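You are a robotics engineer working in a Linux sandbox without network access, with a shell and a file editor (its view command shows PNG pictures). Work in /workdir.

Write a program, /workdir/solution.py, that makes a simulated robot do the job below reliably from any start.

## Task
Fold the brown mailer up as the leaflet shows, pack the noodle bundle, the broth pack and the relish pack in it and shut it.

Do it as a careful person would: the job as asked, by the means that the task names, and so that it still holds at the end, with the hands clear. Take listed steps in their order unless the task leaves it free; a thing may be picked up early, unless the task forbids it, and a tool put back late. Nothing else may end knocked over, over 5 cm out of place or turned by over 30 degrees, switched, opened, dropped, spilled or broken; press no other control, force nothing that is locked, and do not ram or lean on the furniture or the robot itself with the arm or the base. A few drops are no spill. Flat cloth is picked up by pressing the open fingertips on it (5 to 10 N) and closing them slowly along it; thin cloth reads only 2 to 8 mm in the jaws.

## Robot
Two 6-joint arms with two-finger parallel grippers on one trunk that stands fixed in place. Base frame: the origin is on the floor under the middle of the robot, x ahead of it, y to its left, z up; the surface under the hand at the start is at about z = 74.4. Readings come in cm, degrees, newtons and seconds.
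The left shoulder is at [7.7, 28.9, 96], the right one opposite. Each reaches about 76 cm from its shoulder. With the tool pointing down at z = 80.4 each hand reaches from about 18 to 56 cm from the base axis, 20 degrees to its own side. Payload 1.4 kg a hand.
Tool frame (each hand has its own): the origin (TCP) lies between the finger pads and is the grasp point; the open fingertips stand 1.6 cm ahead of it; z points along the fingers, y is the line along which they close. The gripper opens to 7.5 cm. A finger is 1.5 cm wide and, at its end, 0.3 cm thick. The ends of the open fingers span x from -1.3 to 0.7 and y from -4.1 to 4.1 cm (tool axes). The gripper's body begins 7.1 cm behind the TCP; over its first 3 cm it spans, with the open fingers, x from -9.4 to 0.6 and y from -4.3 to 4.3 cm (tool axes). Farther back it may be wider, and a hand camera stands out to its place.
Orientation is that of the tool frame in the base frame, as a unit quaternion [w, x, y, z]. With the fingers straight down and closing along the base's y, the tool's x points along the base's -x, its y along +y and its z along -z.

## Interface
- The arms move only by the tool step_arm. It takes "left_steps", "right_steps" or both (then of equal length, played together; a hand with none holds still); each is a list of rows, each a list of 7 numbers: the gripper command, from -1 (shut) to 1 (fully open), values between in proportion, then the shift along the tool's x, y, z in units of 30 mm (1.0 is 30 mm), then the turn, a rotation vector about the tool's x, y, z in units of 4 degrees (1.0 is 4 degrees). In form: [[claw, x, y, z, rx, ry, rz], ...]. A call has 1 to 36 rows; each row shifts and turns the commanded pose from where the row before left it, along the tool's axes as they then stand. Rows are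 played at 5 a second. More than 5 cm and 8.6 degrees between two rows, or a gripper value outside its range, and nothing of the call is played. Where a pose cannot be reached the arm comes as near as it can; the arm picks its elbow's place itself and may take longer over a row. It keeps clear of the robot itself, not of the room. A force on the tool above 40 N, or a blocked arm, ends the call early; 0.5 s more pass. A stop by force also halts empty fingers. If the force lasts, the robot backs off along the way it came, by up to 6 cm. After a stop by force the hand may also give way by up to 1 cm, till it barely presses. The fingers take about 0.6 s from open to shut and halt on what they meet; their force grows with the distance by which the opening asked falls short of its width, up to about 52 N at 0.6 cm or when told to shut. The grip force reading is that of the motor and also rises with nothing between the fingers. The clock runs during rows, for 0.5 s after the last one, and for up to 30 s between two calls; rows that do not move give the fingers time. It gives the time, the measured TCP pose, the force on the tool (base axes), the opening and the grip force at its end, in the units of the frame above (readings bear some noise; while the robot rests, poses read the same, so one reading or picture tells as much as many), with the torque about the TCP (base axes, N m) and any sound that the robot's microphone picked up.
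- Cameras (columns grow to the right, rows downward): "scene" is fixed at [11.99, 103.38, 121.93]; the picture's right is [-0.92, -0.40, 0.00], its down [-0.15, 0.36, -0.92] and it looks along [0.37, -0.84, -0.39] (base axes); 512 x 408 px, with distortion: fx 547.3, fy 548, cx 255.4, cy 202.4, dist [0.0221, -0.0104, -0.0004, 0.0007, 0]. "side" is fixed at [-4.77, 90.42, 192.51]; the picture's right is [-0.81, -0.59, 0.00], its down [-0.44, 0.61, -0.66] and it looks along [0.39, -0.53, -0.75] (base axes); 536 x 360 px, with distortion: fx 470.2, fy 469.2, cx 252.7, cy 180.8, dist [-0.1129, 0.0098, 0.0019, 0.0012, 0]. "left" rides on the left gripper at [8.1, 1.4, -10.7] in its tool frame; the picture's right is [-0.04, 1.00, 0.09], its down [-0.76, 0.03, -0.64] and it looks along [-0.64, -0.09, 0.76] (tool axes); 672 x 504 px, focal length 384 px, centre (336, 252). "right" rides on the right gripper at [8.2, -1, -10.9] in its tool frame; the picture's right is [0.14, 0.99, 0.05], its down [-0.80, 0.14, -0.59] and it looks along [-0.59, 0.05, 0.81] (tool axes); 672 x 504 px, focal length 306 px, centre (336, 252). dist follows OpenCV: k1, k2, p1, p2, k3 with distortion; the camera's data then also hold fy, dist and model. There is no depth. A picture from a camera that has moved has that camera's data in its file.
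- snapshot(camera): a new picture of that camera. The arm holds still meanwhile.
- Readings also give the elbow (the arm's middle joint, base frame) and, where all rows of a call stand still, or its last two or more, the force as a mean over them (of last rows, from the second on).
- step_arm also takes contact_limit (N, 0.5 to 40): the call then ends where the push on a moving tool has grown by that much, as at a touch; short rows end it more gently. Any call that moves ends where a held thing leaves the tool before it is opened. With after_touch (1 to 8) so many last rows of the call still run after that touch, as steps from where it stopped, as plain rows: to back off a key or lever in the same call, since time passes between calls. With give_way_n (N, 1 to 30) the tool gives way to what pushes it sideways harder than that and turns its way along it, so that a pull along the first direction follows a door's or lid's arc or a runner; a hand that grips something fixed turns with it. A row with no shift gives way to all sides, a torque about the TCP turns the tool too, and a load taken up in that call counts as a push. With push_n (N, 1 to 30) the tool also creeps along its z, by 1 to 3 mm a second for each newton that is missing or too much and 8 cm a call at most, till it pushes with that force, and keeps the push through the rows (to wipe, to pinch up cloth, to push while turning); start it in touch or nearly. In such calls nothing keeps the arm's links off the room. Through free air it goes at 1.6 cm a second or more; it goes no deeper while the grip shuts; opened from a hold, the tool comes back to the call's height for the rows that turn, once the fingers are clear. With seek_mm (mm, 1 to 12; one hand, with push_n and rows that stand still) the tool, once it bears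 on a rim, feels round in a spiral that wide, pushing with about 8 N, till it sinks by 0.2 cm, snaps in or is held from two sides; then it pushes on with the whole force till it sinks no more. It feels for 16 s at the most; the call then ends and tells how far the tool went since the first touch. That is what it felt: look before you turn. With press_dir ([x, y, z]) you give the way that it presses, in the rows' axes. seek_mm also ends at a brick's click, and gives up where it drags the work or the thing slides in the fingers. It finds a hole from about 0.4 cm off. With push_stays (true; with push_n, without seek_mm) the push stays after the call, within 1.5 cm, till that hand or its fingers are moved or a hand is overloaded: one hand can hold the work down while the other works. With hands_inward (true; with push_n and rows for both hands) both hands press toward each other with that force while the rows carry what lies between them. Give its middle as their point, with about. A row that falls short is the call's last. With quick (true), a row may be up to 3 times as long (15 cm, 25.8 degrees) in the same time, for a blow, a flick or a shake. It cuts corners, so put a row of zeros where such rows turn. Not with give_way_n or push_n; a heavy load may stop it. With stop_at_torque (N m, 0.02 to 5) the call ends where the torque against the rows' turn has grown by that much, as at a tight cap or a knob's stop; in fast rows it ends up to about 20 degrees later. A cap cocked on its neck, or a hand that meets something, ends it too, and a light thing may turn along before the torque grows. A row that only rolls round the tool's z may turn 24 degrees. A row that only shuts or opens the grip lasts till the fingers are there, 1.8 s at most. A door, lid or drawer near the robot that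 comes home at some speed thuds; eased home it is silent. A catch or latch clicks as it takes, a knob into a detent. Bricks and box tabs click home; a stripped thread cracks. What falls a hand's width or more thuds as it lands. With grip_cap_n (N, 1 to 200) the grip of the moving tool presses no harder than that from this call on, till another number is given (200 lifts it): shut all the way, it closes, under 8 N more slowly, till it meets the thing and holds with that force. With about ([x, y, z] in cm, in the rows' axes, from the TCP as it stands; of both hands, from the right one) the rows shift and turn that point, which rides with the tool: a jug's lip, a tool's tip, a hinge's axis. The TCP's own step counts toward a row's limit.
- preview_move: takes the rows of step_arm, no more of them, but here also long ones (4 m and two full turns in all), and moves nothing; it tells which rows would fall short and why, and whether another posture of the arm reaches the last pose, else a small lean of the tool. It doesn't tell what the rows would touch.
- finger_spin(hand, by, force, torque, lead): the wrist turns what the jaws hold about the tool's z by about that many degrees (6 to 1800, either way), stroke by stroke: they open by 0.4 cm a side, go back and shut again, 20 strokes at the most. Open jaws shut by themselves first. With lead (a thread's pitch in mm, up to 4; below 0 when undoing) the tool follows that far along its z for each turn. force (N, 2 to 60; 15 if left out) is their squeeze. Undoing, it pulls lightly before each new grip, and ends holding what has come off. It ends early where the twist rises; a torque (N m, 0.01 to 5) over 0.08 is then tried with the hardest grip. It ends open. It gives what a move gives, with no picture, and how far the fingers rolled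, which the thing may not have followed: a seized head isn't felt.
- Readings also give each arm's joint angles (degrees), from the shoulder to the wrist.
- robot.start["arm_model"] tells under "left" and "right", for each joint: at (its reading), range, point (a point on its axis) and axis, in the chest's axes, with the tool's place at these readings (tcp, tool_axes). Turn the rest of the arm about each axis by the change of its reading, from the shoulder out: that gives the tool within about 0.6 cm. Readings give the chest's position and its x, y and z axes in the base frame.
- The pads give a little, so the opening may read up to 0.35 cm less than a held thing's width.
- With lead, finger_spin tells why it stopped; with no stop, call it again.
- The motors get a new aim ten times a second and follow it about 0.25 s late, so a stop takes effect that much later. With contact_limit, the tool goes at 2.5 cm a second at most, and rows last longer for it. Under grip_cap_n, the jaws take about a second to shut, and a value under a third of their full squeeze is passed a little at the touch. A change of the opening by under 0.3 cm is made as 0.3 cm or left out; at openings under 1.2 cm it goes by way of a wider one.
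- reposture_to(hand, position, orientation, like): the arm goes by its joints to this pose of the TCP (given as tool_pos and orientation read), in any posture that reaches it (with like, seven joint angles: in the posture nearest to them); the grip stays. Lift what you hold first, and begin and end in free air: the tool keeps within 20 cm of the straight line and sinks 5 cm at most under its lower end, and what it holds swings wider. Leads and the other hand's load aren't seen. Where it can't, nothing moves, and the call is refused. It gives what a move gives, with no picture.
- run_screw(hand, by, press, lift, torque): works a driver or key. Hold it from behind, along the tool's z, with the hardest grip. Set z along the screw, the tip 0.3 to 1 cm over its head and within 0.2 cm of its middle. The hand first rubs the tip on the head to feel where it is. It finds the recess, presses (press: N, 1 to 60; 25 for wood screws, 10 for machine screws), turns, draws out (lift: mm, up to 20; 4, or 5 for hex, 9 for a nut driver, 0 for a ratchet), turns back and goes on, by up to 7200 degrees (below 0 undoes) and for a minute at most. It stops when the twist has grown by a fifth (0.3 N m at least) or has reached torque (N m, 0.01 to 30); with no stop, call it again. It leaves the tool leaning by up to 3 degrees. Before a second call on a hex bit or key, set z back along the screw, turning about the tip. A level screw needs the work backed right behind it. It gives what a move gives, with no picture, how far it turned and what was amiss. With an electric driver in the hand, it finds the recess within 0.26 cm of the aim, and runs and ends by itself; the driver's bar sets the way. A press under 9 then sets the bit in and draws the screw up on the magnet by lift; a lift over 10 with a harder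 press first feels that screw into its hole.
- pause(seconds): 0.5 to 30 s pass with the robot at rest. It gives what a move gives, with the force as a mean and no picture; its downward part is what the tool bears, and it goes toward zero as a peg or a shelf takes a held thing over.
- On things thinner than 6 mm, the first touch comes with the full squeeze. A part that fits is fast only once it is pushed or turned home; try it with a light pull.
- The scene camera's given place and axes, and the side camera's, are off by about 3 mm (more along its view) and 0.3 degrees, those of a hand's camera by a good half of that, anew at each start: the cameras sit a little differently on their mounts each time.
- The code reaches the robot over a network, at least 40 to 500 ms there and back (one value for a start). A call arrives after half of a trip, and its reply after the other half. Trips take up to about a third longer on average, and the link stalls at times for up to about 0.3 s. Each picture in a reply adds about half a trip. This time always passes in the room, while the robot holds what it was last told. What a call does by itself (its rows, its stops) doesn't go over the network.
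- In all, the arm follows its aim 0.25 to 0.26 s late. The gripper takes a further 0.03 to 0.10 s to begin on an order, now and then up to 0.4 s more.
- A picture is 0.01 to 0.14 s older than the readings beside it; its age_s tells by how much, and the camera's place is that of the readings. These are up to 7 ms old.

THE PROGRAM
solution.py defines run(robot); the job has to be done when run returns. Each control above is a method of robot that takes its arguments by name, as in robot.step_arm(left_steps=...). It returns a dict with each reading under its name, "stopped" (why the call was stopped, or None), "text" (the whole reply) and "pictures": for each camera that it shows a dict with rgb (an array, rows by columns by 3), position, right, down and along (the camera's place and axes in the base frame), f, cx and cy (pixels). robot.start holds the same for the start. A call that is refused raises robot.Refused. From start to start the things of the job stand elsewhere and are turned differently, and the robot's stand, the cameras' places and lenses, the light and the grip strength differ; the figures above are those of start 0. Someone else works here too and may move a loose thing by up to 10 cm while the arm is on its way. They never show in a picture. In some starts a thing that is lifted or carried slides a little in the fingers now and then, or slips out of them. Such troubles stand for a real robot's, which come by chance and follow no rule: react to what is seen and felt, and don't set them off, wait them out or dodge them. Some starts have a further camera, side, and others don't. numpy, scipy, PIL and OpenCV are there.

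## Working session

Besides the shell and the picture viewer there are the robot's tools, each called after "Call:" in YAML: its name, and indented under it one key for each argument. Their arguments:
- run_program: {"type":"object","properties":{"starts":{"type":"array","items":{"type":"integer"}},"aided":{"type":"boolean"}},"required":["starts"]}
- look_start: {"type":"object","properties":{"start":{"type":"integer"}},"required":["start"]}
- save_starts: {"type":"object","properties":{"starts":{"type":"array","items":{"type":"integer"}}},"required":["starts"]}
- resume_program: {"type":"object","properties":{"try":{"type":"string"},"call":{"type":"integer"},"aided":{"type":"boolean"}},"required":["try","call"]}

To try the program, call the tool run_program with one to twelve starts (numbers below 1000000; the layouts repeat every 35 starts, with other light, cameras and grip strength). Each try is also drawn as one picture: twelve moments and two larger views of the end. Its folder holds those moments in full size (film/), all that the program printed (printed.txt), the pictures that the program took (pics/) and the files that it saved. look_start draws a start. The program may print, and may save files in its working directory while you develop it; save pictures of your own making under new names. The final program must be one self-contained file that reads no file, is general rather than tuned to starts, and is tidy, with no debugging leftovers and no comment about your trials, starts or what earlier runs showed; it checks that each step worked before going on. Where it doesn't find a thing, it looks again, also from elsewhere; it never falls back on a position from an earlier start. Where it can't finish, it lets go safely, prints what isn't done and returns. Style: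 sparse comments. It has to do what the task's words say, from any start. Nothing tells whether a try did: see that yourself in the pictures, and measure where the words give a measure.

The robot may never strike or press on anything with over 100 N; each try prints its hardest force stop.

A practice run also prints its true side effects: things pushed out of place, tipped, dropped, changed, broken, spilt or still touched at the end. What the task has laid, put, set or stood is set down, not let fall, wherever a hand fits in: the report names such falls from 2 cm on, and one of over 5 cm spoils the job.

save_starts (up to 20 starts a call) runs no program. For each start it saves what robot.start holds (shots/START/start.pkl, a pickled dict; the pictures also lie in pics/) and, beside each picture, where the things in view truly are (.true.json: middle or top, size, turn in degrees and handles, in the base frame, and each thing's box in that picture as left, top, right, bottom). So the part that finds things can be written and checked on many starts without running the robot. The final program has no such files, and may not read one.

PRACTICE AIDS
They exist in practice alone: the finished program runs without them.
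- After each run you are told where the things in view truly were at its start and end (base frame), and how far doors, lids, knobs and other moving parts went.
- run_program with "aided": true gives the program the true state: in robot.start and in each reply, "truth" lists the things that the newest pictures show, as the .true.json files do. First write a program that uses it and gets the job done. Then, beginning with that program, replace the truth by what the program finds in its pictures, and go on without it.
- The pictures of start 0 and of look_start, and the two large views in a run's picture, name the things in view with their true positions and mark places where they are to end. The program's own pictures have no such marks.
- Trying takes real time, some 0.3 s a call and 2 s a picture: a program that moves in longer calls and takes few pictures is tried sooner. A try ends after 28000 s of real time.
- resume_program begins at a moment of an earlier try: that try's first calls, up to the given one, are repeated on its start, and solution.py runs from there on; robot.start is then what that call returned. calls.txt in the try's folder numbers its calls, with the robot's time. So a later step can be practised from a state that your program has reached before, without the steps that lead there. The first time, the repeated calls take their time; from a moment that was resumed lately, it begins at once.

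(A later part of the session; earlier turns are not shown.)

```bash
cd /workdir/dev; cat core.py boxm.py
```

```text
import re
from itertools import islice, product

import cv2
import numpy as np
from scipy.optimize import least_squares
from scipy.spatial.transform import Rotation as Rot

UP = np.array([0.0, 0.0, 1.0])


class Failed(Exception):
    pass


# ---------------------------------------------------------------- geometry

def unit(v):
    v = np.asarray(v, float)
    return v / np.linalg.norm(v)


def sin(deg):
    return np.sin(np.radians(deg))


def cos(deg):
    return np.cos(np.radians(deg))


def wrap(deg):
    return (deg + 180) % 360 - 180


def pose(p=(0, 0, 0), R=None):
    T = np.eye(4)
    T[:3, 3] = p
    if R is not None:
        T[:3, :3] = R
    return T


def turn(rotvec, about=(0, 0, 0)):
    R = cv2.Rodrigues(np.radians(np.asarray(rotvec, float)))[0]
    return pose(about - R @ about, R)


def rotvec(R):
    return Rot.from_matrix(R[:3, :3]).as_rotvec(degrees=True)


def inv(T):
    return pose(-T[:3, :3].T @ T[:3, 3], T[:3, :3].T)


def apply(T, points):
    return np.asarray(points, float) @ T[:3, :3].T + T[:3, 3]


def heading(T):
    return np.degrees(np.arctan2(T[1, 0], T[0, 0]))


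def flat_pose(x, y, z, yaw):
    return pose((x, y, z)) @ turn(yaw * UP)


def tool(p, z, x):
    z = unit(z)
    x = unit(x - z * (z @ x))
    return pose(p, np.c_[x, np.cross(z, x), z])


def hand(p, facing, pitch=0, roll=0):
    """Fingers down with the camera towards `facing`; then their tips swing that way by pitch, to its left by roll."""
    return pose(p) @ turn(facing * UP) @ turn([roll, 0, 0]) @ turn([0, -pitch, 0]) @ turn([180, 0, 0])


def blend(A, B, t):
    T = A @ turn(t * rotvec(inv(A) @ B))
    T[:3, 3] = (1 - t) * A[:3, 3] + t * B[:3, 3]
    return T


def gap(A, B):
    return np.linalg.norm(A[:3, 3] - B[:3, 3]), np.linalg.norm(rotvec(inv(A) @ B))


# ---------------------------------------------------------------- arms

TIP = pose((0, 0, 1.6))
LIMITS = np.array([[-148, 173], [-88, 118], [16, 175], [-88, 88], [2, 178], [-118, 118]], float)
UPPER_ARM, FOREARM, ELBOW_BEND, WRIST = 26.4, 25.22, 13.76, 7.4
STIFFNESS = np.array([7500, 7500, 7500, 1000, 1000, 1000], float)  # N cm per radian
WRIST_TO_TIP, CAMERA = np.array([4.39, 0.0, 18.23]), np.array([9.5, 0.0, -13.5])


class Arm:
    """Kinematics of one arm. All poses are those of the point between the fingertips."""

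    def __init__(self, name, side):
        self.name, self.side = name, side
        self.root = np.array([6.0, 30.0 * side, 96.0])
        self.errors = np.zeros(14)  # joint zeros, the mount's place, the camera's place, the mount's tilt

    @property
    def mount(self):
        return pose(self.errors[6:9]) @ turn([*self.errors[12:], 0], self.root)

    def chain(self, q):
        """The tip's pose, and points along the links."""
        a = -self.side * q[0]
        out, across = np.array([cos(a), sin(a), 0]), np.array([-sin(a), cos(a), 0])
        u, f, d, x0 = (sin(t) * out + cos(t) * UP for t in
                       (q[1], q[1] + q[2] - ELBOW_BEND, sum(q[1:4]), sum(q[1:4]) + 90))
        b, r = self.side * (q[4] - 90), -self.side * q[5]
        z, y0 = cos(b) * d + sin(b) * across, cos(b) * across - sin(b) * d
        R = np.array([cos(r) * x0 + sin(r) * y0, cos(r) * y0 - sin(r) * x0, z]).T
        elbow = self.root + 2 * out + UPPER_ARM * u
        wrist = elbow + FOREARM * f + WRIST * d
        crook = elbow + 6 * (sin(q[1] + q[2]) * UP - cos(q[1] + q[2]) * out)
        return pose(wrist + R @ WRIST_TO_TIP, R), [self.root, elbow, crook, wrist - WRIST * d, wrist - 6 * x0, wrist, wrist + 7 * z]

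    def forward(self, q):
        return self.chain(q)[0]

    def inverse(self, T):
        x, z = T[:3, 0], T[:3, 2]
        w = apply(T, -WRIST_TO_TIP) - self.root
        a = np.arctan2(w[1], w[0])
        out, across = np.array([np.cos(a), np.sin(a), 0]), np.array([-np.sin(a), np.cos(a), 0])
        pitch = np.arctan2(z @ out, z[2]) % (2 * np.pi)
        u, v = w @ out - WRIST * np.sin(pitch) - 2, w[2] - WRIST * np.cos(pitch)
        c = (u * u + v * v - UPPER_ARM ** 2 - FOREARM ** 2) / (2 * UPPER_ARM * FOREARM)
        bend = np.arccos(max(c, -1)) if c < 1 else 1 - c
        q2 = np.arctan2(u, v) - np.arctan2(FOREARM * np.sin(bend), UPPER_ARM + FOREARM * np.cos(bend))
        q3 = bend + np.radians(ELBOW_BEND)
        q5 = np.pi / 2 + self.side * np.arcsin(np.clip(z @ across, -1, 1))
        x0 = np.cos(pitch) * out - np.sin(pitch) * UP
        q6 = self.side * np.arctan2(x0 @ T[:3, 1], x0 @ x)
        return np.degrees([-self.side * a, q2, q3, pitch - q2 - q3, q5, q6])

    def true_pose(self, q):
        return self.mount @ self.forward(q + self.errors[:6])

    def joints_for(self, T):
        return self.inverse(inv(self.mount) @ T) - self.errors[:6]

    def parts(self):
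        """(corners, thickness) of convex pieces that enclose the arm."""
        T, links = self.now, apply(self.mount, self.chain(self.q + self.errors[:6])[1])
        finger = np.array([(-0.5, 0, 0), (0.5, 0, 0), (0.5, 0.4, 0), (-5, 0, -4.4), (-5, 1.5, -4.4), (0.6, 0, -7), (0.6, 2, -7)])
        slide = np.array(list(product((-9.3, 0.6), (0, 1.9), (-5, -7.2))))
        hand_ = [(part + (0, self.width / 2, 0)) * (1, s, 1) for part in (finger, slide) for s in (1, -1)]
        hand_.append(list(product((-9.4, 0.6), (-4.5, 4.5), (-8.2, -10))))
        return ([(np.linspace(a, b, 6), 3.2) for a, b in zip(links, links[1:])] + [(apply(T, p), 0.4) for p in hand_]
                + [(apply(T, np.linspace((0, 0, -13.5), CAMERA, 4)), 1.8)])

    def margin(self, T):
        q = self.joints_for(T)
        x, _, z = apply(T, [-WRIST_TO_TIP, CAMERA]).T
        clear = np.hypot(np.maximum(0, x - 14), np.maximum(0, abs(z - 86.8) - 2.5)) - [7.4, 2]
        return min((q - LIMITS[:, 0]).min(), (LIMITS[:, 1] - q).min(), 6 * clear.min())

    def jacobian(self, q, at=(0, 0, 0)):
        tip = apply(self.forward(q), at)
        return np.array([apply(self.forward(q + 0.1 * e), at) - tip for e in np.eye(6)]).T / np.radians(0.1)

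    def loaded(self, T, force, at=(0, 0, 0)):
        """The pose to command so that, at T, the soft joints push with this force at this point of the tool."""
        q = self.joints_for(T)
        return self.true_pose(q + np.degrees(self.jacobian(q + self.errors[:6], at).T @ force / STIFFNESS))

    def push(self, lead=None):
        """The force with which the tip pushes when the command leads the joints by this much."""
        lead = self.q_aim - self.q if lead is None else lead
        weight = np.sqrt(STIFFNESS)
        return np.linalg.lstsq(self.jacobian(self.q).T / weight[:, None], np.radians(lead) * weight, rcond=None)[0]

    def read(self, reply):
        w, x, y, z = reply[self.name + "_orientation"]
        self.reading = pose(reply[self.name + "_tool_pos"], Rot.from_quat([x, y, z, w]).as_matrix()) @ TIP
        self.q = self.inverse(self.reading)
        self.force = np.array(reply[self.name + "_ft_force"], float)
        self.width = reply[self.name + "_grip_width"]

    @property
    def now(self):
        return self.true_pose(self.q)

    @property
    def aim(self):
        return self.true_pose(self.q_aim)


class Motion:
    def __init__(self, robot):
        self.robot = robot
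        self.left, self.right = self.arms = Arm("left", 1), Arm("right", -1)
        self.heard = ""
        self.take(robot.start)
        for arm in self.arms:
            arm.q_aim, arm.opening, arm.synced = arm.q, min(arm.width, 7.5), True

    def take(self, reply):
        self.reply = reply
        self.heard += " ".join(re.findall(r"heard:.*", reply["text"]))
        for arm in self.arms:
            arm.read(reply)

    def rows(self, tracks):
        for i in range(max(map(len, tracks.values()))):
            goals = {arm: track[min(i, len(track) - 1)] for arm, track in tracks.items()}
            size = max(np.divide(gap(arm.forward(arm.q_aim), arm.forward(q)), (4, 8)).max() for arm, (q, _) in goals.items())
            for left in range(int(size) + 1, 0, -1):
                row = {}
                for arm, (goal, arm.opening) in goals.items():
                    q = arm.q_aim + (goal - arm.q_aim) / left
                    D = TIP @ inv(arm.forward(arm.q_aim)) @ arm.forward(q) @ inv(TIP)
                    row[arm.name + "_steps"] = [float(v) for v in (arm.opening / 3.75 - 1, *D[:3, 3] / 3, *rotvec(D) / 4)]
                    arm.q_aim = q
                yield row

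    def play(self, tracks, **options):
        """Plays, for each arm, a list of (joint angles, opening). Tells whether it was played to its end."""
        rows = self.rows(tracks)
        while call := list(islice(rows, 36)):
            self.take(self.robot.step_arm(**{key: [row[key] for row in call] for key in call[0]}, **options))
            short = np.array([(0, 0), *re.findall(r"short by ([\d.]+) cm and ([\d.]+) deg", self.reply["text"])], float)
            for arm in tracks:
                arm.synced &= len(short) == 1 and not self.reply["stopped"]
            if "now the measured one" in self.reply["text"] or (short > (2, 12)).any():
                for arm in tracks:
                    arm.q_aim = arm.q
                if "left the tool" not in self.reply["text"]:
                    raise Failed(self.reply["stopped"] or "a move fell short")
                return False
        return True

    def resync(self, arm):
        """Sets the commanded pose anew; the hand has to be in free air."""
        T = arm.reading @ inv(TIP)
        x, y, z, w = Rot.from_matrix(T[:3, :3]).as_quat()
        arm.q_aim, arm.synced = arm.q, True
        self.take(self.robot.reposture_to(hand=arm.name, position=T[:3, 3].tolist(), orientation=[w, x, y, z]))

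    def line(self, arm, poses, speed=2.0, opening=None):
        opening = arm.opening if opening is None else opening
        track, A = [], arm.aim
        for B in poses:
            d, a = gap(A, B)
            n = int(max(d / speed, a / min(7, 4 * speed)) - 1e-6) + 1
            for i in range(1, n + 1):
                T = blend(A, B, i / n)
                if arm.margin(T) < 0:
                    raise Failed(f"the {arm.name} hand cannot reach {T[:3, 3].round(1)} {arm.joints_for(T).round()}")
                track.append((arm.joints_for(T), opening))
            A = B
        return track

    def sweep(self, arm, T, opening=None):
        opening = arm.opening if opening is None else opening
        if arm.margin(T) < 0:
            raise Failed(f"the {arm.name} hand cannot reach {T[:3, 3].round(1)} {arm.joints_for(T).round()}")
        if not arm.synced:
            self.resync(arm)
        q0, q1 = arm.q_aim, arm.joints_for(T)
        probes = [arm.forward(q) for q in np.linspace(q0, q1, 9)]
        n = int(8 * max(max(d / 3.5, a / 7.5) for d, a in map(gap, probes, probes[1:]))) + 1
        return [(q, opening) for q in np.linspace(q0, q1, n + 1)[1:]]

    def move(self, arm, *poses, speed=2.0, opening=None):
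        return self.play({arm: self.line(arm, poses, speed, opening)})

    def swing(self, arm, T, opening=None):
        return self.play({arm: self.sweep(arm, T, opening)})

    def stages(self, arm, posture, *stages, **options):
        """Plays the (joint angles, opening) that posture gives while its arguments glide from stage to stage."""
        for part in zip(stages, stages[1:]):
            self.play({arm: [posture(*p) for p in np.linspace(*part, 9)[1:]]}, **options)
            note(self, 'stage', arm)

    def wait(self, seconds):
        self.take(self.robot.pause(seconds=seconds))

    def grip(self, arm, opening, force=200):
        self.play({arm: [(arm.q_aim, opening)]}, grip_cap_n=force)

    def release(self, arm, opening):
        self.move(arm, arm.now)
        self.grip(arm, opening)
        arm.synced = False

    def follow(self, arm, path, first, last, most=10, stride=1.5, force=0.0, brace=None):
        """Leads the tip along path(first..last) against a load, pushing as hard as that takes. Tells how far it got."""
        ts = np.linspace(first, last + 0.2 * (last - first), 121)
        points = np.array([path(t)[:3, 3] for t in ts])
        way = np.r_[0, np.linalg.norm(np.diff(points, axis=0), axis=1).cumsum()]
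        ahead = np.gradient(points, way, axis=0)
        i, stalls = 0, 0
        while way[100] - way[i] > 0.15 and stalls < 2:
            j = min(100, np.searchsorted(way, way[i] + stride))
            goals = {arm: arm.loaded(path(ts[j]), force * ahead[j])}
            goals.update({holder: holder.loaded(T, -0.7 * force * ahead[j]) for holder, T in (brace or {}).items()})
            self.play({mover: self.line(mover, [T], 1) for mover, T in goals.items()})
            before, i = i, min(119, np.linalg.norm(points - arm.now[:3, 3], axis=1).argmin())
            give = ((ahead[j] @ arm.jacobian(arm.q)) ** 2 / STIFFNESS).sum()
            stalls += force >= most and i <= before + 1
            force = np.clip(force + 0.8 * (way[j] - way[i]) / give, 0, most)
        return ts[i]

    def settle(self, arm, T, tolerance=0.12, tries=3):
        """Shifts the command till the tip rests at T in spite of the joints' friction."""
        for _ in range(tries):
            miss = (T - arm.now)[:3, 3]
            if np.abs(miss).max() < tolerance:
                break
            self.move(arm, pose(0.8 * miss.clip(-1, 1)) @ arm.aim)


# ---------------------------------------------------------------- the mailer
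# Its frame lies on the counter under the middle of the base: x to the right, y towards the lid.

CARD = 0.3
HALF_X, HALF_Y, HEIGHT = 10.33, 5.9, 6.3
EAR_X, WING_X, LID_Y, TUCK_Y = 10.0, 9.22, 12.23, 23.75
TOP_X, INNER_X, EDGE_X = 16.63, 17.31, 23.45


def mirrored(half):
    return half + [(-x, y) for x, y in half[::-1]]


def cut_panels():
    """name: (parent, point on the crease, axis of the crease, outline on the flat blank)"""
    panels = {
        "base": (None, None, None, mirrored([(HALF_X, -HALF_Y), (HALF_X, HALF_Y)])),
        "front": ("base", (0, -HALF_Y), (-1, 0), mirrored([(EAR_X, -12.2), (EAR_X, -HALF_Y)])),
        "back": ("base", (0, HALF_Y), (1, 0), mirrored([(EAR_X, HALF_Y), (EAR_X, LID_Y)])),
        "lid": ("back", (0, LID_Y), (1, 0), mirrored([(WING_X, LID_Y), (WING_X, TUCK_Y)])),
        "tuck": ("lid", (0, TUCK_Y), (1, 0), mirrored([(8.77, TUCK_Y), (8.75, 27.6), (8.1, 28.8), (6.95, 29.4)])),
    }
    ear = [(EAR_X, 6.2), (15.2, 6.2), (15.5, 6.5), (15.5, 10.42), (13.0, 11.83), (EAR_X, 12.02)]
    wing = [(WING_X, 12.6), (10.13, 12.67), (11.44, 13.3), (12.98, 14.8), (14.6, 17.28), (14.6, 21.15), (WING_X, 23.08)]
    sides = {
        "front ear": ("front", EAR_X, [(x, -y) for x, y in ear[::-1]]),
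        "back ear": ("back", EAR_X, ear),
        "wing": ("lid", WING_X, wing),
        "outer": ("base", HALF_X, [(HALF_X, -6.06), (TOP_X, -6.06), (TOP_X, 6.06), (HALF_X, 6.06)]),
        "top": ("outer", TOP_X, [(TOP_X, -5.67), (INNER_X, -5.64), (INNER_X, 5.64), (TOP_X, 5.67)]),
        "inner": ("top", INNER_X, [(INNER_X, -5.64), (EDGE_X, -5.35), (EDGE_X, 5.35), (INNER_X, 5.64)]),
    }
    for side, s in (("left ", -1), ("right ", 1)):
        for name, (parent, x, outline) in sides.items():
            parent = side + parent if parent in sides else parent
            panels[side + name] = (parent, (s * x, 0), (0, -s), [(s * u, v) for u, v in outline[::s]])
    return panels


PANELS = cut_panels()


def panel_frames(B, folds):
    frames = {"base": B}
    for name, (parent, point, axis, _) in PANELS.items():
        if parent:
            frames[name] = frames[parent] @ turn(folds.get(name, 0) * np.r_[axis, 0], np.r_[point, CARD / 2])
    return frames
```

```bash
cd /workdir/dev; cat eye.py room.py
```

```text
# ---------------------------------------------------------------- seeing

CUBE = np.array(list(product((-1, 1), repeat=3)))
TRUNK = np.array(list(product((-8, 14), np.linspace(-45, 45, 10), (84.3, 89.3))))
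ARM_SPREAD = [0.7, 0.7, 0.7, 3, 2, 3, 1.2, 0.5, 0.4, 0, 0, 0, 0.6, 0.6]
OPEN_TIPS = np.array([(0.41, -3.96, 0), (0.41, 3.96, 0)])
CAMERA_SPREAD = [0.3, 0.3, 0.8, 0.3, 0.3, 0.3]


def edge_samples():
    samples = []
    for index, (_, _, _, outline) in enumerate(PANELS.values()):
        for a, b in zip(np.array(outline, float), np.roll(outline, -1, axis=0)):
            n, (tx, ty) = int(np.linalg.norm(b - a) / 0.7), unit(b - a)
            samples += [(index, *(a + t * (b - a)), CARD / 2, 1, tx, ty, 0, t > 0) for t in [0, *(np.arange(n) + 0.5) / max(n, 1)]]
    samples = np.array(samples)
    return samples[:, 0].astype(int), samples[:, 1:5], samples[:, 5:8], samples[:, 8] > 0


EDGE_PANEL, EDGE_POINT, EDGE_TANGENT, EDGE_PLAIN = edge_samples()
PANEL_STARTS = np.flatnonzero(np.diff(EDGE_PANEL)) + 1


def sample(image, pixels):
    pixels = np.asarray(pixels, np.float32).clip(-9, 9999)
    return cv2.remap(image, pixels[..., 0], pixels[..., 1], cv2.INTER_LINEAR)


def grown(mask, radius):
    return cv2.distanceTransform((mask == 0).astype(np.uint8), cv2.DIST_L2, 5) <= radius


class Camera:
    def __init__(self, name, arm):
        self.name, self.arm = name, arm
        self.errors, self.spread = (arm.errors, ARM_SPREAD) if arm else (np.zeros(6), CAMERA_SPREAD)
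        self.counter, self.card = np.array([0.11, 0.08]), np.array([0.27, 0.46])  # log R/G, log G/B


class View:
    def __init__(self, camera, picture, arms):
        self.camera, self.f = camera, picture["f"]
        self.centre = np.array([picture["cx"], picture["cy"]]) - 0.5
        self.given = pose(picture["position"], np.c_[picture["right"], picture["down"], picture["along"]])
        if camera.arm:
            self.q, self.given = camera.arm.q, inv(camera.arm.reading) @ self.given
        K = [np.c_[np.diag([self.f, fy, 0])[:, :2], [*self.centre, 1]] for fy in (picture.get("fy", self.f), self.f)]
        rgb = cv2.undistort(np.ascontiguousarray(picture["rgb"]), K[0], np.array(picture.get("dist", np.zeros(5))), None, K[1])
        self.rgb = cv2.GaussianBlur(rgb.astype(np.float32), (0, 0), 0.8) + 3
        robot = np.zeros(rgb.shape[:2], np.uint8)
        for corners, thickness in [(TRUNK, 0.5)] + [part for arm in arms for part in arm.parts()[:-1 if arm is camera.arm else None]]:
            points = apply(inv(self.place()), (corners[:, None] + thickness * CUBE).reshape(-1, 3))
            if (points[:, 2] > 2).any():
                cv2.fillConvexPoly(robot, cv2.convexHull(self.pixels(points[points[:, 2] > 2]).astype(np.int32)), 1)
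        self.clear = ((robot == 0) & ~grown(rgb.max(2) == 0, 1)).astype(np.float32)
        self.classify()

    def place(self):
        arm, errors = self.camera.arm, self.camera.errors
        if arm:
            return arm.true_pose(self.q) @ pose(errors[9:12]) @ self.given
        return self.given @ pose(errors[:3]) @ turn(errors[3:])

    def pixels(self, points):
        return points[..., :2] / np.maximum(points[..., 2:], 0.5) * self.f + self.centre

    def tint(self):
        return -np.diff(np.log(self.rgb), axis=2)

    def classify(self):
        tint, card = self.tint() - self.camera.counter, self.camera.card - self.camera.counter
        self.brown = ((tint @ card > 0.55 * card @ card) & (tint[..., 0] < 1.3 * tint[..., 1]) & (self.rgb[..., 0] > 35)).astype(np.float32)
        votes = self.clear * (2 * self.brown - 1) * (self.rgb[..., 0] > 35)
        self.votes = cv2.resize(votes, None, fx=0.25, fy=0.25, interpolation=cv2.INTER_AREA)

    def outline(self, frames):
        """The model's edge points in the camera's frame, and the frames of their panels."""
        frames = (inv(self.place()) @ frames)[EDGE_PANEL, :3]
        return np.einsum("nij,nj->ni", frames, EDGE_POINT), frames[..., :3]

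    def cover(self, points, shape):
        mask = np.zeros(shape, np.uint8)
        pixels = (self.pixels(points) + 0.5) * shape[0] / self.rgb.shape[0] - 0.5
        for polygon in np.split(np.round(8 * pixels).astype(np.int32), PANEL_STARTS):
            cv2.fillPoly(mask, [polygon], 1, shift=3)
        return mask

    def agreement(self, frames):
        """The areas of the model's silhouette that are brown in the picture, and that are not."""
        points, _ = self.outline(frames)
        votes = self.votes[self.cover(points, self.votes.shape) > 0]
        return np.array([votes[votes > 0].sum(), -votes[votes < 0].sum()]) * (0.1 if self.camera.arm else 0.7)

    def edges(self, frames, reach):
        """Seeks the card's edge up to `reach` cm from the silhouette. Gives a function for the distances from there."""
        points, axes = self.outline(frames)
        tangents = np.einsum("nij,nj->ni", axes, EDGE_TANGENT)
        normals = np.cross(points, tangents)
        normals *= np.sign((normals * np.cross(tangents, axes[..., 2])).sum(1, keepdims=True)) / np.hypot(*normals.T[:2])[:, None]
        rims = RIM * np.sign((normals * axes[..., 2]).sum(1, keepdims=True)) * axes[..., 2]
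        pixels, scales = self.pixels(points + rims), self.f / np.maximum(points[:, 2], 1)
        bare = (1 - self.cover(points, self.clear.shape)) * self.clear
        outside = sample(bare, pixels[:, None] + np.array([[2], [4], [7]]) * normals[:, None, :2]).min(1) > 0.8
        use = np.flatnonzero(outside & EDGE_PLAIN & (points[:, 2] > 4))
        if not len(use):
            return lambda frames: []
        steps = np.arange(-1, 1.001, 0.01) * (reach * scales[use, None] + 7)
        rays = pixels[use, None] + steps[..., None] * normals[use, None, :2]

        def along(image, by):
            return sample(image, rays + by * normals[use, None, :2])

        warmth = self.rgb[..., 0] - np.exp(self.camera.counter.sum()) * self.rgb[..., 2]
        drop = (along(warmth, -0.7) - along(warmth, 0.7)) * (1 - 0.4 * np.linspace(-1, 1, 201) ** 2)
        drop *= (along(self.brown * self.clear, -3) > 0.5) & (along((1 - self.brown) * self.clear, 3.5) > 0.5)
        best = np.arange(len(use)), drop.argmax(1)
        good = drop[best] > 3
        use, found = use[good], rays[best][good]

        def misses(frames):
            return ((self.pixels(self.outline(frames)[0][use] + rims[use]) - found) * normals[use, :2]).sum(1) / scales[use]

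        misses.found = found
        return misses


RIM = 0.1


class Eyes(Motion):
    def __init__(self, robot):
        super().__init__(robot)
        self.cameras = {name: Camera(name, getattr(self, name, None)) for name in robot.start["pictures"]}
        self.B, self.shift, self.folds = flat_pose(40, 0, 74.3, 0), np.zeros(4), dict.fromkeys(PANELS, 0.0)

    def view(self, name):
        return View(self.cameras[name], self.robot.snapshot(camera=name)["pictures"][name], self.arms)

    def frames(self):
        return np.array(list(panel_frames(self.B @ flat_pose(*self.shift), self.folds).values()))

    def agreement(self, views):
        frames = self.frames()
        return sum(view.agreement(frames) for view in views)

    def unknowns(self, spreads, folds=(), cameras=()):
        """(where it is kept, its key, its expected value, its spread) of each quantity to be found."""
        return ([(self.shift, i, 0, spread) for i, spread in enumerate(spreads) if spread]
                + [(self.folds, name, self.folds[name], spread) for name, spread in dict(folds).items()]
                + [(camera.errors, i, 0, spread) for camera in cameras for i, spread in enumerate(camera.spread) if spread])

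    def adopt(self):
        self.B = self.B @ flat_pose(*self.shift)
        self.shift[:] = 0

    def climb(self, views, unknowns):
        """Fits the model roughly, by the area that it covers."""
        def score():
            return self.agreement(views) @ (1, -1) - 3 * sum(((home[key] - mean) / spread) ** 2 for home, key, mean, spread in unknowns)

        best = score()
        for step in (1, 0.5, 0.5, 0.25, 0.25, 0.12):
            for (home, key, _, spread), way in product(unknowns, (step, -step)):
                while True:
                    home[key] += way * spread
                    if (new := score()) <= best:
                        break
                    best = new
                home[key] -= way * spread
        self.adopt()
        return best, self.B

    def search(self, views, places):
        def score(B):
            self.B = B
            return self.agreement(views) @ (1, -1)

        tries = []
        for self.B in sorted(places, key=score)[-6:]:
            tries.append(self.climb(views, self.unknowns((3, 3, 0, 10))))
        self.B = max(tries, key=lambda found: found[0])[1]

    def fit(self, views, unknowns, reaches):
        """Fits the model finely, by its silhouette. Tells how far each unknown is left in doubt."""
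        spreads = np.array([unknown[3] for unknown in unknowns])
        for reach in reaches:
            edges = [view.edges(self.frames(), reach) for view in views]

            def misses():
                frames = self.frames()
                return np.concatenate([edge(frames) for edge in edges])

            r, J = misses(), []
            for home, key, _, spread in unknowns:
                home[key] += spread / 100
                J.append((misses() - r) * 100)
                home[key] -= spread / 100
            J, step = np.array(J), np.zeros(len(unknowns))
            away = np.array([home[key] - mean for home, key, mean, _ in unknowns]) / spreads
            for _ in range(4):
                weights = 6 / (1 + ((r + step @ J) / (0.4 * reach)) ** 2)
                doubt = np.linalg.inv(J * weights @ J.T + np.eye(len(J)))
                step = -doubt @ (J * weights @ r + away)
            for (home, key, _, spread), by in zip(unknowns, step):
                home[key] += by * spread
        self.adopt()
        self.last = r, edges
        return np.sqrt(np.diag(doubt)) * spreads

    def learn_colours(self, views):
        for camera in {view.camera for view in views}:
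            card, counter = [], []
            for view in (view for view in views if view.camera is camera):
                cover = view.cover(view.outline(self.frames())[0], view.clear.shape) > 0
                lit = (view.clear > 0) & (view.rgb[..., 0] > 45)
                card.append(view.tint()[cover & lit])
                counter.append(view.tint()[grown(cover, 70 if camera.arm else 20) & ~cover & lit])
            if min(sum(map(len, card)), sum(map(len, counter))) > 1500:
                camera.card, camera.counter = (np.median(np.vstack(tints), axis=0) for tints in (card, counter))
        for view in views:
            view.classify()

    def find_blank(self, views):
        z = self.B[2, 3]
        self.search(views, [flat_pose(x, y, z, yaw) for x, y, yaw in product(range(24, 62, 6), range(-36, 40, 6), range(0, 360, 20))])
        self.learn_colours(views)
        self.climb(views, self.unknowns((3, 3, 0, 10)))

    def seat_camera(self, views):
        """Finds a camera's place on its hand from where the open fingertips show."""
        view, grey, found = views[0], np.median([view.rgb.mean(2) for view in views], axis=0), []

        def tips(shift):
            return view.pixels(apply(inv(view.given), OPEN_TIPS - shift))

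        for centre in tips(0):
            grid = centre + np.dstack(np.meshgrid(*[np.arange(-25, 25, 0.25)] * 2))
            patch = sample(grey, grid)
            dark = grid[patch <= (np.median(patch[:60]) + np.percentile(patch, 8)) / 2]
            found.append(dark[dark[:, 1] < dark[:, 1].min() + 3].mean(0))
        view.camera.errors[9:12] = least_squares(lambda shift: np.r_[(tips(shift) - found).ravel(), 2 * shift], np.zeros(3)).x

    def calibrate(self, views):
        self.fit(views, self.unknowns((3, 3, 1, 6), cameras=self.cameras.values()), (3, 3, 2, 2, 1.2, 0.8, 0.5, 0.3, 0.3))


# ---------------------------------------------------------------- the counter

MIDDLE = pose((0, 5, 0))
# The point looked at (turn towards the other arm, radius), the camera's distance from it, and the hand's facing, pitch and roll
CLOSE_VIEWS = [(0, 38, 30, 180, 4, 0), (0, 46, 28, 125, -12, 0), (12, 44, 42, 140, -42, 0), (5, 44, 38, 125, -20, -42),
               (0, 56, 38, 180, -33, 0), (6, 38, 36, 215, -10, 42), (-8, 48, 38, 225, -32, 0), (0, 38, 29, 255, -5, 0)]
OVERVIEWS = [(35, 32, 40, 180, -9, 0), (25, 54, 52, 180, -21, 0), (-12, 50, 52, 180, -20, 0), (-20, 32, 39, 180, -7, 0)]


def viewing(p, distance, *stance):
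    """The pose in which the hand's camera has p in full view, clear of the fingers."""
    return hand(p, *stance) @ pose([0.37 * distance - 8.2, 0, 12.4 - 0.93 * distance])


class Surveyor(Eyes):
    def park(self, *arms):
        self.play({arm: self.sweep(arm, hand([32, 30 * arm.side, 92], 180 - 35 * arm.side, -5)) for arm in arms})

    def tour(self, arm, bearing, stops):
        for inward, radius, distance, facing, pitch, roll in stops:
            T = flat_pose(*arm.root[:2], self.B[2, 3], bearing - arm.side * inward)
            self.swing(arm, T @ viewing([radius, 0, 0], distance, arm.side * facing, pitch, arm.side * roll), 7.5)
            self.wait(0.5)
            yield self.view(arm.name)

    def survey(self):
        views = [View(self.cameras[name], picture, self.arms) for name, picture in self.robot.start["pictures"].items()]
        self.find_blank(views)
        self.calibrate(views)
        self.park(*self.arms)
        views += [self.view(name) for name, camera in self.cameras.items() if not camera.arm]
        for arm in self.arms:
            x, y, _ = (self.B @ MIDDLE)[:3, 3] - arm.root
            views += [*self.tour(arm, np.degrees(np.arctan2(y, x)).clip(-48, 48), CLOSE_VIEWS), *self.tour(arm, 0, OVERVIEWS)]
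            self.park(arm)
            self.seat_camera([view for view in views if view.camera.arm is arm])
        self.calibrate(views)
        return views
```

```bash
cd /workdir/dev; cat fold.py
```

```text
# ---------------------------------------------------------------- folding
# Poses are written for the left hand in the mailer's frame; the right hand takes their mirror images.

FLEX = 45.0  # N per cm by which the links bend, unseen by the motors
GRIP_X, GRIP_PITCH = -6.3, -22


def overfold(rest):
    """How far a crease has to be bent to spring back to this angle."""
    return 11 + rest / 0.63


def moment(length, angle):
    """What it takes, in N cm, to bend a crease of this length on to this angle."""
    return 1.35 * length * np.radians(min(angle, 7 + 0.38 * angle))


def around(hinge, angle, r, off):
    """(outward, up) of a point r along a panel folded by angle, and off its outer face."""
    return hinge + r * cos(angle) + off * sin(angle), CARD / 2 + r * sin(angle) - off * cos(angle)


class Folder(Surveyor):
    def spot(self, arm, p, facing, pitch=0, roll=0, finger=0, force=None, frame=np.eye(4)):
        """The pose that puts the tip (or the finger that far from it) at p, pushing with force."""
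        T = frame @ hand(p, facing, pitch, roll) @ pose([0, -finger, 0])
        T = self.B @ np.diag([arm.side, 1, 1, 1]) @ T @ np.diag([1, arm.side, 1, 1])
        if force is None:
            return T
        force = self.B[:3, :3] @ np.multiply(force, [arm.side, 1, 1])
        return arm.loaded(pose(force / FLEX) @ T, force, (0, finger * arm.side, 0))

    def where(self, arm, finger=0):
        return apply(inv(self.B) @ arm.now, (0, finger * arm.side, 0)) * [arm.side, 1, 1]

    def other(self, arm):
        return self.right if arm is self.left else self.left

    def rise(self, arm, by=10):
        self.move(arm, arm.now, pose(by * UP) @ arm.now)

    def hop(self, arm, T, opening=None, height=8.5):
        """Goes to T by a way that lies above the walls."""
        A, B = (pose(max(0, self.B[2, 3] + height - P[2, 3]) * UP) @ P for P in (arm.aim, T))
        if A[2, 3] > arm.aim[2, 3] + 0.5:
            self.move(arm, A)
        self.swing(arm, B, opening)
        if B[2, 3] > T[2, 3] + 0.5:
            self.move(arm, T)

    def hold(self, arm, x, y, *stance, force=20):
        self.swing(arm, self.spot(arm, [x, y, 9], *stance[:2]), 0)
        self.move(arm, self.spot(arm, [x, y, 3], *stance[:2]), self.spot(arm, [x, y, 0.8], *stance))
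        self.move(arm, self.spot(arm, [x, y, 0.5], *stance, force=-force * UP), speed=1)

    def easy(self, arm, p):
        """The tip at p, leaning towards the shoulder as far as the distance calls for."""
        d = p - arm.root
        return hand(p, np.degrees(np.arctan2(d[1], d[0])) + 180, -np.clip(1.2 * (np.hypot(*d[:2]) - 28), 0, 45))

    def slide_blank(self, goal):
        """One stroke: a finger of each hand presses on the flat blank and takes it along."""
        middle = pose([0, 7, 0])
        way = [blend(self.B @ middle, goal @ middle, t) @ inv(middle) for t in np.linspace(0, 1, 21)]
        pairs = [[(-13.5, 0), (13.5, 0)], [(-12.7, -9), (11.7, 19)], [(-11.7, 19), (12.7, -9)], [(3, -9), (-3, 26.5)]]
        pairs = [np.c_[pair[::order], [CARD, CARD]] for pair in pairs for order in (1, -1)]
        pair = max(pairs, key=lambda pair: unit(-np.diff(apply(way[10], pair), axis=0)[0])[1])
        paths = {arm: np.array([apply(B, point) for B in way]) for arm, point in zip(self.arms, pair)}

        def pressing(arm, p, drag=0):
            return arm.joints_for(arm.loaded(self.easy(arm, p), drag - 12 * UP)), 0

        self.play({arm: self.sweep(arm, self.easy(arm, path[0] + 5 * UP), 0) for arm, path in paths.items()})
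        self.play({arm: self.line(arm, [self.easy(arm, path[0])], 1.2) + [pressing(arm, path[0])] for arm, path in paths.items()})
        drags = {arm: [6 * unit(v) for v in np.gradient(path, axis=0)] for arm, path in paths.items()}
        self.play({arm: [pressing(arm, *step) for step in zip(path, drags[arm])] for arm, path in paths.items()})
        note(self, 'slid', *self.arms)
        self.play({arm: self.line(arm, [pose(-0.5 * UP) @ arm.now, pose(6 * UP) @ arm.now]) for arm in self.arms})
        self.look('slid')

    def pinch_up(self, arm, edge, facing, pitch, inner, lift, squeeze=10):
        """Catches a flat flap's edge with one finger while the other bears down behind its crease, and rocks it up."""
        inward = inner * np.array([sin(facing), -cos(facing), 0])
        level, tilt = 0.5 * abs(sin(pitch)), 2.3
        for attempt in range(5):
            p = np.r_[edge, level] - 0.25 * inward

            def above(z):
                return self.spot(arm, p + z * UP, facing, pitch, inner * -tilt, -3.75 * inner)

            self.swing(arm, above(3.5), 7.5)
            self.move(arm, above(0.6))
            self.settle(arm, above(0.6), 0.08, 4)
            self.move(arm, above(-0.2))
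            self.move(arm, self.spot(arm, p + 6.15 * (inward + sin(tilt) * UP), facing, pitch, inner * -tilt, 2.4 * inner,
                                     3 * inward - 28 * UP), speed=0.8)
            self.grip(arm, 0, squeeze)
            note(self, 'squeeze', arm)
            if arm.width > 5.3:
                break
            tilt += 1
            self.rise(arm, 2)
            self.grip(arm, 7.5)
            self.look()
        else:
            raise Failed("no flap's edge could be caught")
        width = arm.width
        pivot = p + 7.35 * inward + CARD * UP

        def rocked(angle, opening, force=26, shift=0):
            T = self.spot(arm, pivot + shift, facing, pitch, inner * angle, inner * opening / 2, force * (0.1 * inward - UP))
            return arm.joints_for(T)

        self.play({arm: [(rocked(angle, width), 0) for angle in np.linspace(-1, lift, 14)]})
        self.wait(1)
        note(self, 'rocked', arm)
        self.play({arm: [(arm.q_aim + t * (rocked(lift, 7.4, 12) - arm.q_aim), 7.4) for t in np.linspace(0.2, 1, 5)]})
        self.move(arm, pose(0.7 * UP) @ arm.now, above(5))
        self.look('pinched')

    def on_front(self, arm, wall=90, base=0, force=None):
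        """The hand on the front wall, when that and the base stand at these angles to the counter."""
        y, z = around(-HALF_Y, base, 2 * HALF_Y, 0)
        return self.spot(arm, [GRIP_X, 0, 0.6], 180, GRIP_PITCH, force=force, frame=pose([0, -y, z]) @ turn([90 - wall, 0, 0]))

    def grab_front(self, arm):
        def closing(opening, z=0.0, force=None):
            p = np.array([GRIP_X, -5.5, 0.5 + z]) + (1 - opening / 7.5) * np.array([0, -0.25, 0.8])
            return self.spot(arm, p, 180, GRIP_PITCH, 0, opening / 2, force)

        self.swing(arm, closing(7.5, 5), 7.5)
        self.move(arm, closing(7.5, 0.3))
        self.play({arm: [(arm.joints_for(closing(w, 0, -min(10, 2.5 * w) * UP)), w) for w in np.linspace(7.5, 0, 16)]}, grip_cap_n=200)
        self.move(arm, arm.now)
        self.look()
        self.grip(arm, 1.8)
        self.move(arm, self.on_front(arm, force=-5 * UP))
        self.grip(arm, 0)
        self.look('closed')
        note(self, 'closed', arm)

    def tow(self, arm, goal):
        """Draws the mailer, held by its front wall, over the counter."""
        self.move(arm, self.on_front(arm))
        self.B = goal
        self.move(arm, self.on_front(arm), speed=1)
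        self.settle(arm, self.on_front(arm), 0.3, 2)
        self.look('towed')

    def front_wall(self, arm):
        self.pinch_up(arm, (-4, -12.2), 180, -10, 1, 28)
        self.pinch_up(arm, (-4, -12.3), 180, -10, 1, 48, 7)
        self.grab_front(arm)

    def back_wall(self, arm, over=143):
        """Turns the base up and over the back wall, which stays on the counter."""
        holder = self.other(arm)

        def arc(a, ahead=0.0, down=0.0):
            return self.on_front(arm, max(a - 10, 90 - a / 4), a, np.array([0, ahead, -down]))

        def lifting(a):
            force = (moment(20, a) + 18) / (2 * HALF_Y)
            return arc(a, force * sin(a), np.interp(a, [80, 108], [0, 6]) - force * cos(a))

        self.tow(arm, self.place(arm, 31.2, -4, -73))
        self.hold(holder, -7, 11.2, 180, -24, 17, force=22)
        self.move(arm, *map(lifting, np.linspace(5, 80, 15)))
        note(self, 'up', arm, holder)
        self.move(arm, *map(lifting, np.linspace(84, 108, 8)))
        note(self, 'up', arm, holder)
        self.move(holder, holder.now, self.spot(holder, [-11, 14.5, 2], 188, -15), self.spot(holder, [-20, 14, 6], 215, -15),
                  self.spot(holder, [-24, 10, 14], 230, -25))
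        note(self, 'left', arm)
        self.play({holder: self.sweep(holder, hand([32, 30 * holder.side, 90], 180)),
                   arm: self.line(arm, [arc(a, np.interp(a, [108, 125], [3, 0]), 8) for a in np.linspace(108, 120, 10)])})
        note(self, 'beyond', arm)
        self.B = self.place(arm, 32, -2, -48)
        self.move(arm, arc(125, 0, 7), speed=1)
        note(self, 'turned', arm)
        for a in np.linspace(125, over, 4)[1:]:
            self.move(arm, arc(a, 0, 6), speed=0.5)
            note(self, 'to %.0f' % a, arm)
        self.wait(8)
        note(self, 'over', arm)
        self.move(arm, *map(arc, np.linspace(over, 85, 12)))
        note(self, 'back', arm)
        self.B = self.place(arm, 38, -4, -70)
        self.move(arm, *map(arc, np.linspace(60, 5, 12)), arc(0, 0, 5), speed=1.2)
        self.look('back')

    def place(self, arm, x, y, yaw):
        return flat_pose(x, arm.side * y, self.B[2, 3], arm.side * (yaw + 90) - 90)

    def crease_front(self, arm, over=160):
        """Bends the front wall so far in that it springs back to upright."""
        holder = self.other(arm)

        def arc(a, up=0):
            y, z = around(HALF_Y, a, 5.2, 0.5)
            return self.spot(arm, [-5.5, -y, z + up], 180, GRIP_PITCH, np.interp(a, [50, 110], [-18, 0]))

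        self.hold(holder, -4.5, 2.5, 180, -40, 0)
        self.release(arm, 3)
        self.move(arm, self.on_front(arm, 75), self.spot(arm, [GRIP_X, -9, 7.5], 180, GRIP_PITCH, -20))
        self.move(arm, self.spot(arm, [-5.5, -12.5, 6], 180, GRIP_PITCH, -18), arc(40), opening=0)
        note(self, 'behind', arm)
        self.follow(arm, arc, 40, over, most=12, stride=2.5, force=1)
        self.wait(6)
        note(self, 'over', arm, holder)
        self.move(arm, *map(arc, np.linspace(over, 70, 10)), arc(70, 4), speed=1)
        self.rise(holder, 8)
        self.look('creased')

    def ear(self, arm, end, over=155):
        """end is -1 for the front ear, 1 for the back one."""
        name = "back" if end > 0 else "front"
        wall = panel_frames(np.eye(4), self.folds)[name]

        def arc(a, out=0, up=0):
            x, z = around(EAR_X, a, np.interp(a, [0, 60], [4.7, 4.2]), 0.55)
            height = np.interp(a, [10, 70], [3.3, 1.3]) if end > 0 else 2
            pitch = np.interp(a, [30, 90], [-54, -40]) if end > 0 else -40
            roll = np.interp(a, [0, 45], [0, -20]) if end > 0 else np.interp(a, [30, 140], [-10, 20])
            return self.spot(arm, apply(wall, [-x - out, end * (HALF_Y + height), z]) + up * UP, 180, pitch, roll)

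        self.hop(arm, arc(-14, 4), 0)
        self.move(arm, arc(-14))
        note(self, 'behind', arm)
        self.follow(arm, arc, -14, 80, most=5)
        note(self, 'half', arm)
        self.follow(arm, arc, 80, over, most=6, force=1.5)
        self.wait(2)
        note(self, 'over', arm)
        self.move(arm, *map(arc, np.linspace(over, 60, 6)), arc(60, 5, 2))
        self.look('ear')

    def take_front(self, arm):
        self.hop(arm, self.on_front(arm), 3)
        self.grip(arm, 0)
        self.look('held')

    def leave_front(self, arm):
        self.release(arm, 2.5)
        self.move(arm, pose(7.5 * UP) @ self.on_front(arm))

    def aside(self, arm):
        self.swing(arm, self.spot(arm, [-19, -3, 10], 180, -30))

    def ears(self, arm):
        self.take_front(self.other(arm))
        self.ear(arm, -1)
        self.ear(arm, 1)

    def all_ears(self, arm):
        self.aside(arm)
        self.ears(arm)
        self.leave_front(self.other(arm))
        self.aside(self.other(arm))
        self.ears(self.other(arm))

    def prop_back(self, arm):
        """Holds the back wall upright by its ear."""
        def on_ear(angle, up=0.0, force=None):
            wall = pose([0, HALF_Y, CARD / 2]) @ turn([angle - 90, 0, 0])
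            return self.spot(arm, [-EAR_X, -3.7 - up / 2, 3.3 + up], 270, -47, force=force, frame=wall)

        self.leave_front(arm)
        self.look()
        angle = self.folds["back"]
        self.swing(arm, self.spot(arm, [-12, -4, 9], 270, -30), 5)
        self.move(arm, on_ear(angle, 4), on_ear(angle))
        self.grip(arm, 0)
        note(self, 'ear held', arm)
        self.move(arm, *[on_ear(a, force=-4 * UP) for a in np.linspace(angle, 90, 6)], speed=1)
        note(self, 'propped', arm)

    def straddle(self, arm, outer, roll):
        """One finger outside the side wall, the other on its inner half, which is rolled over this far."""
        def heading_(a):
            return np.array([-cos(a), 0, sin(a)])

        top = np.array([-HALF_X, -1.5, CARD / 2]) + HEIGHT * heading_(outer)
        low = top - 3.3 * heading_(outer) + CARD / 2 * heading_(outer - 90)
        high = top + 0.68 * heading_(outer + roll / 2) + 3.3 * heading_(outer + roll) + CARD / 2 * heading_(outer + roll - 90)
        span = high - low
        opening = min(7.5, np.linalg.norm(span) * np.interp(outer, [20, 55], [0, 1]))
        lean = min(np.interp(outer, [45, 80], [58, 68]), np.degrees(np.arctan2(span[2], span[0])))
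        force = np.interp(roll, [60, 120], [2, 0]) * heading_(outer + roll + 90) - np.interp(roll, [60, 120], [0, 2]) * UP
        high[2] = max(high[2], 1.2)
        return arm.joints_for(self.spot(arm, high, 270, -20, lean, -opening / 2, force)), opening

    def roll(self, arm, *stages):
        for part in zip(stages, stages[1:]):
            self.play({arm: [self.straddle(arm, *p) for p in np.linspace(*part, 9)[1:]]}, grip_cap_n=20)
            note(self, 'roll', arm)

    def raise_side(self, arm, on_box):
        holder = self.other(arm)

        def rod(x, z):
            return self.spot(arm, [x, -1.5, z], 270, -20, 58)

        self.hop(arm, rod(-26, 4), 0)
        self.move(holder, self.B @ turn([-15, 0, 0], [0, HALF_Y, 0]) @ inv(self.B) @ on_box(holder))
        self.move(arm, rod(-25.3, 0.6))
        self.settle(arm, rod(-25.3, 0.6), 0.2)
        self.move(arm, rod(-22, 0.6), speed=1)
        note(self, 'under', arm)
        self.move(holder, on_box(holder, force=-6 * UP))
        self.move(arm, arm.true_pose(self.straddle(arm, 5, 40)[0]), speed=1)
        self.roll(arm, (5, 40), (45, 35), (90, 55))

    def lock_side(self, arm):
        """Closes the double wall low down, then draws its tabs down into their slots."""
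        def closing(x, z, lean, down):
            opening = x / cos(lean)
            T = self.spot(arm, [x - HALF_X - CARD / 2, -1.5, z], 270, -20, lean, -opening / 2, -down * UP)
            return arm.joints_for(T), opening

        def at(x, z, lean, down=0):
            return self.spot(arm, [x, -1.5, z], 270, -20, lean, force=-down * UP)

        self.roll(arm, (90, 55), (90, 115))
        stages = (3.7, 5.6, 32, 2), (3.7, 3.4, 12, 3), (2.9, 1.9, 3, 2)
        self.play({arm: [closing(*p) for part in zip(stages, stages[1:]) for p in np.linspace(*part, 9)[1:]]}, grip_cap_n=25)
        note(self, 'closing', arm)
        self.heard = ""
        for _ in range(3):
            self.release(arm, 3.2)
            self.move(arm, at(-9.2, 1.5, 6))
            self.grip(arm, 0)
            note(self, 'shut', arm)
            for lean in (14, -8, 10, -14, 6):
                if arm.width > 1.2:
                    self.move(arm, at(-9.8, 1.5, lean), speed=0.6)
                    note(self, 'rocked', arm)
            self.grip(arm, 0, 6)
            self.move(arm, at(-9.8, 1, 0, 10))
            note(self, 'down', arm)
            if "click" in self.heard:
                break
        else:
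            raise Failed("a side wall's tabs did not click home")
        self.release(arm, 3)
        self.move(arm, self.on_side(arm), pose(6 * UP) @ self.on_side(arm))
        self.look('side')

    def on_side(self, arm, force=None):
        return self.spot(arm, [-EAR_X, -1.5, 2.5], 270, -20, force=force)

    def side_walls(self, arm):
        holder = self.other(arm)
        self.raise_side(arm, self.on_front)
        self.prop_back(holder)
        self.lock_side(arm)
        self.second_side(holder)

    def second_side(self, arm):
        holder = self.other(arm)
        self.release(arm, 3)
        self.move(arm, self.spot(arm, [-10.5, -2, 8.5], 270, -35))
        self.aside(arm)
        self.look()
        self.take_front(holder)
        self.raise_side(arm, self.on_front)
        self.lock_side(arm)
```

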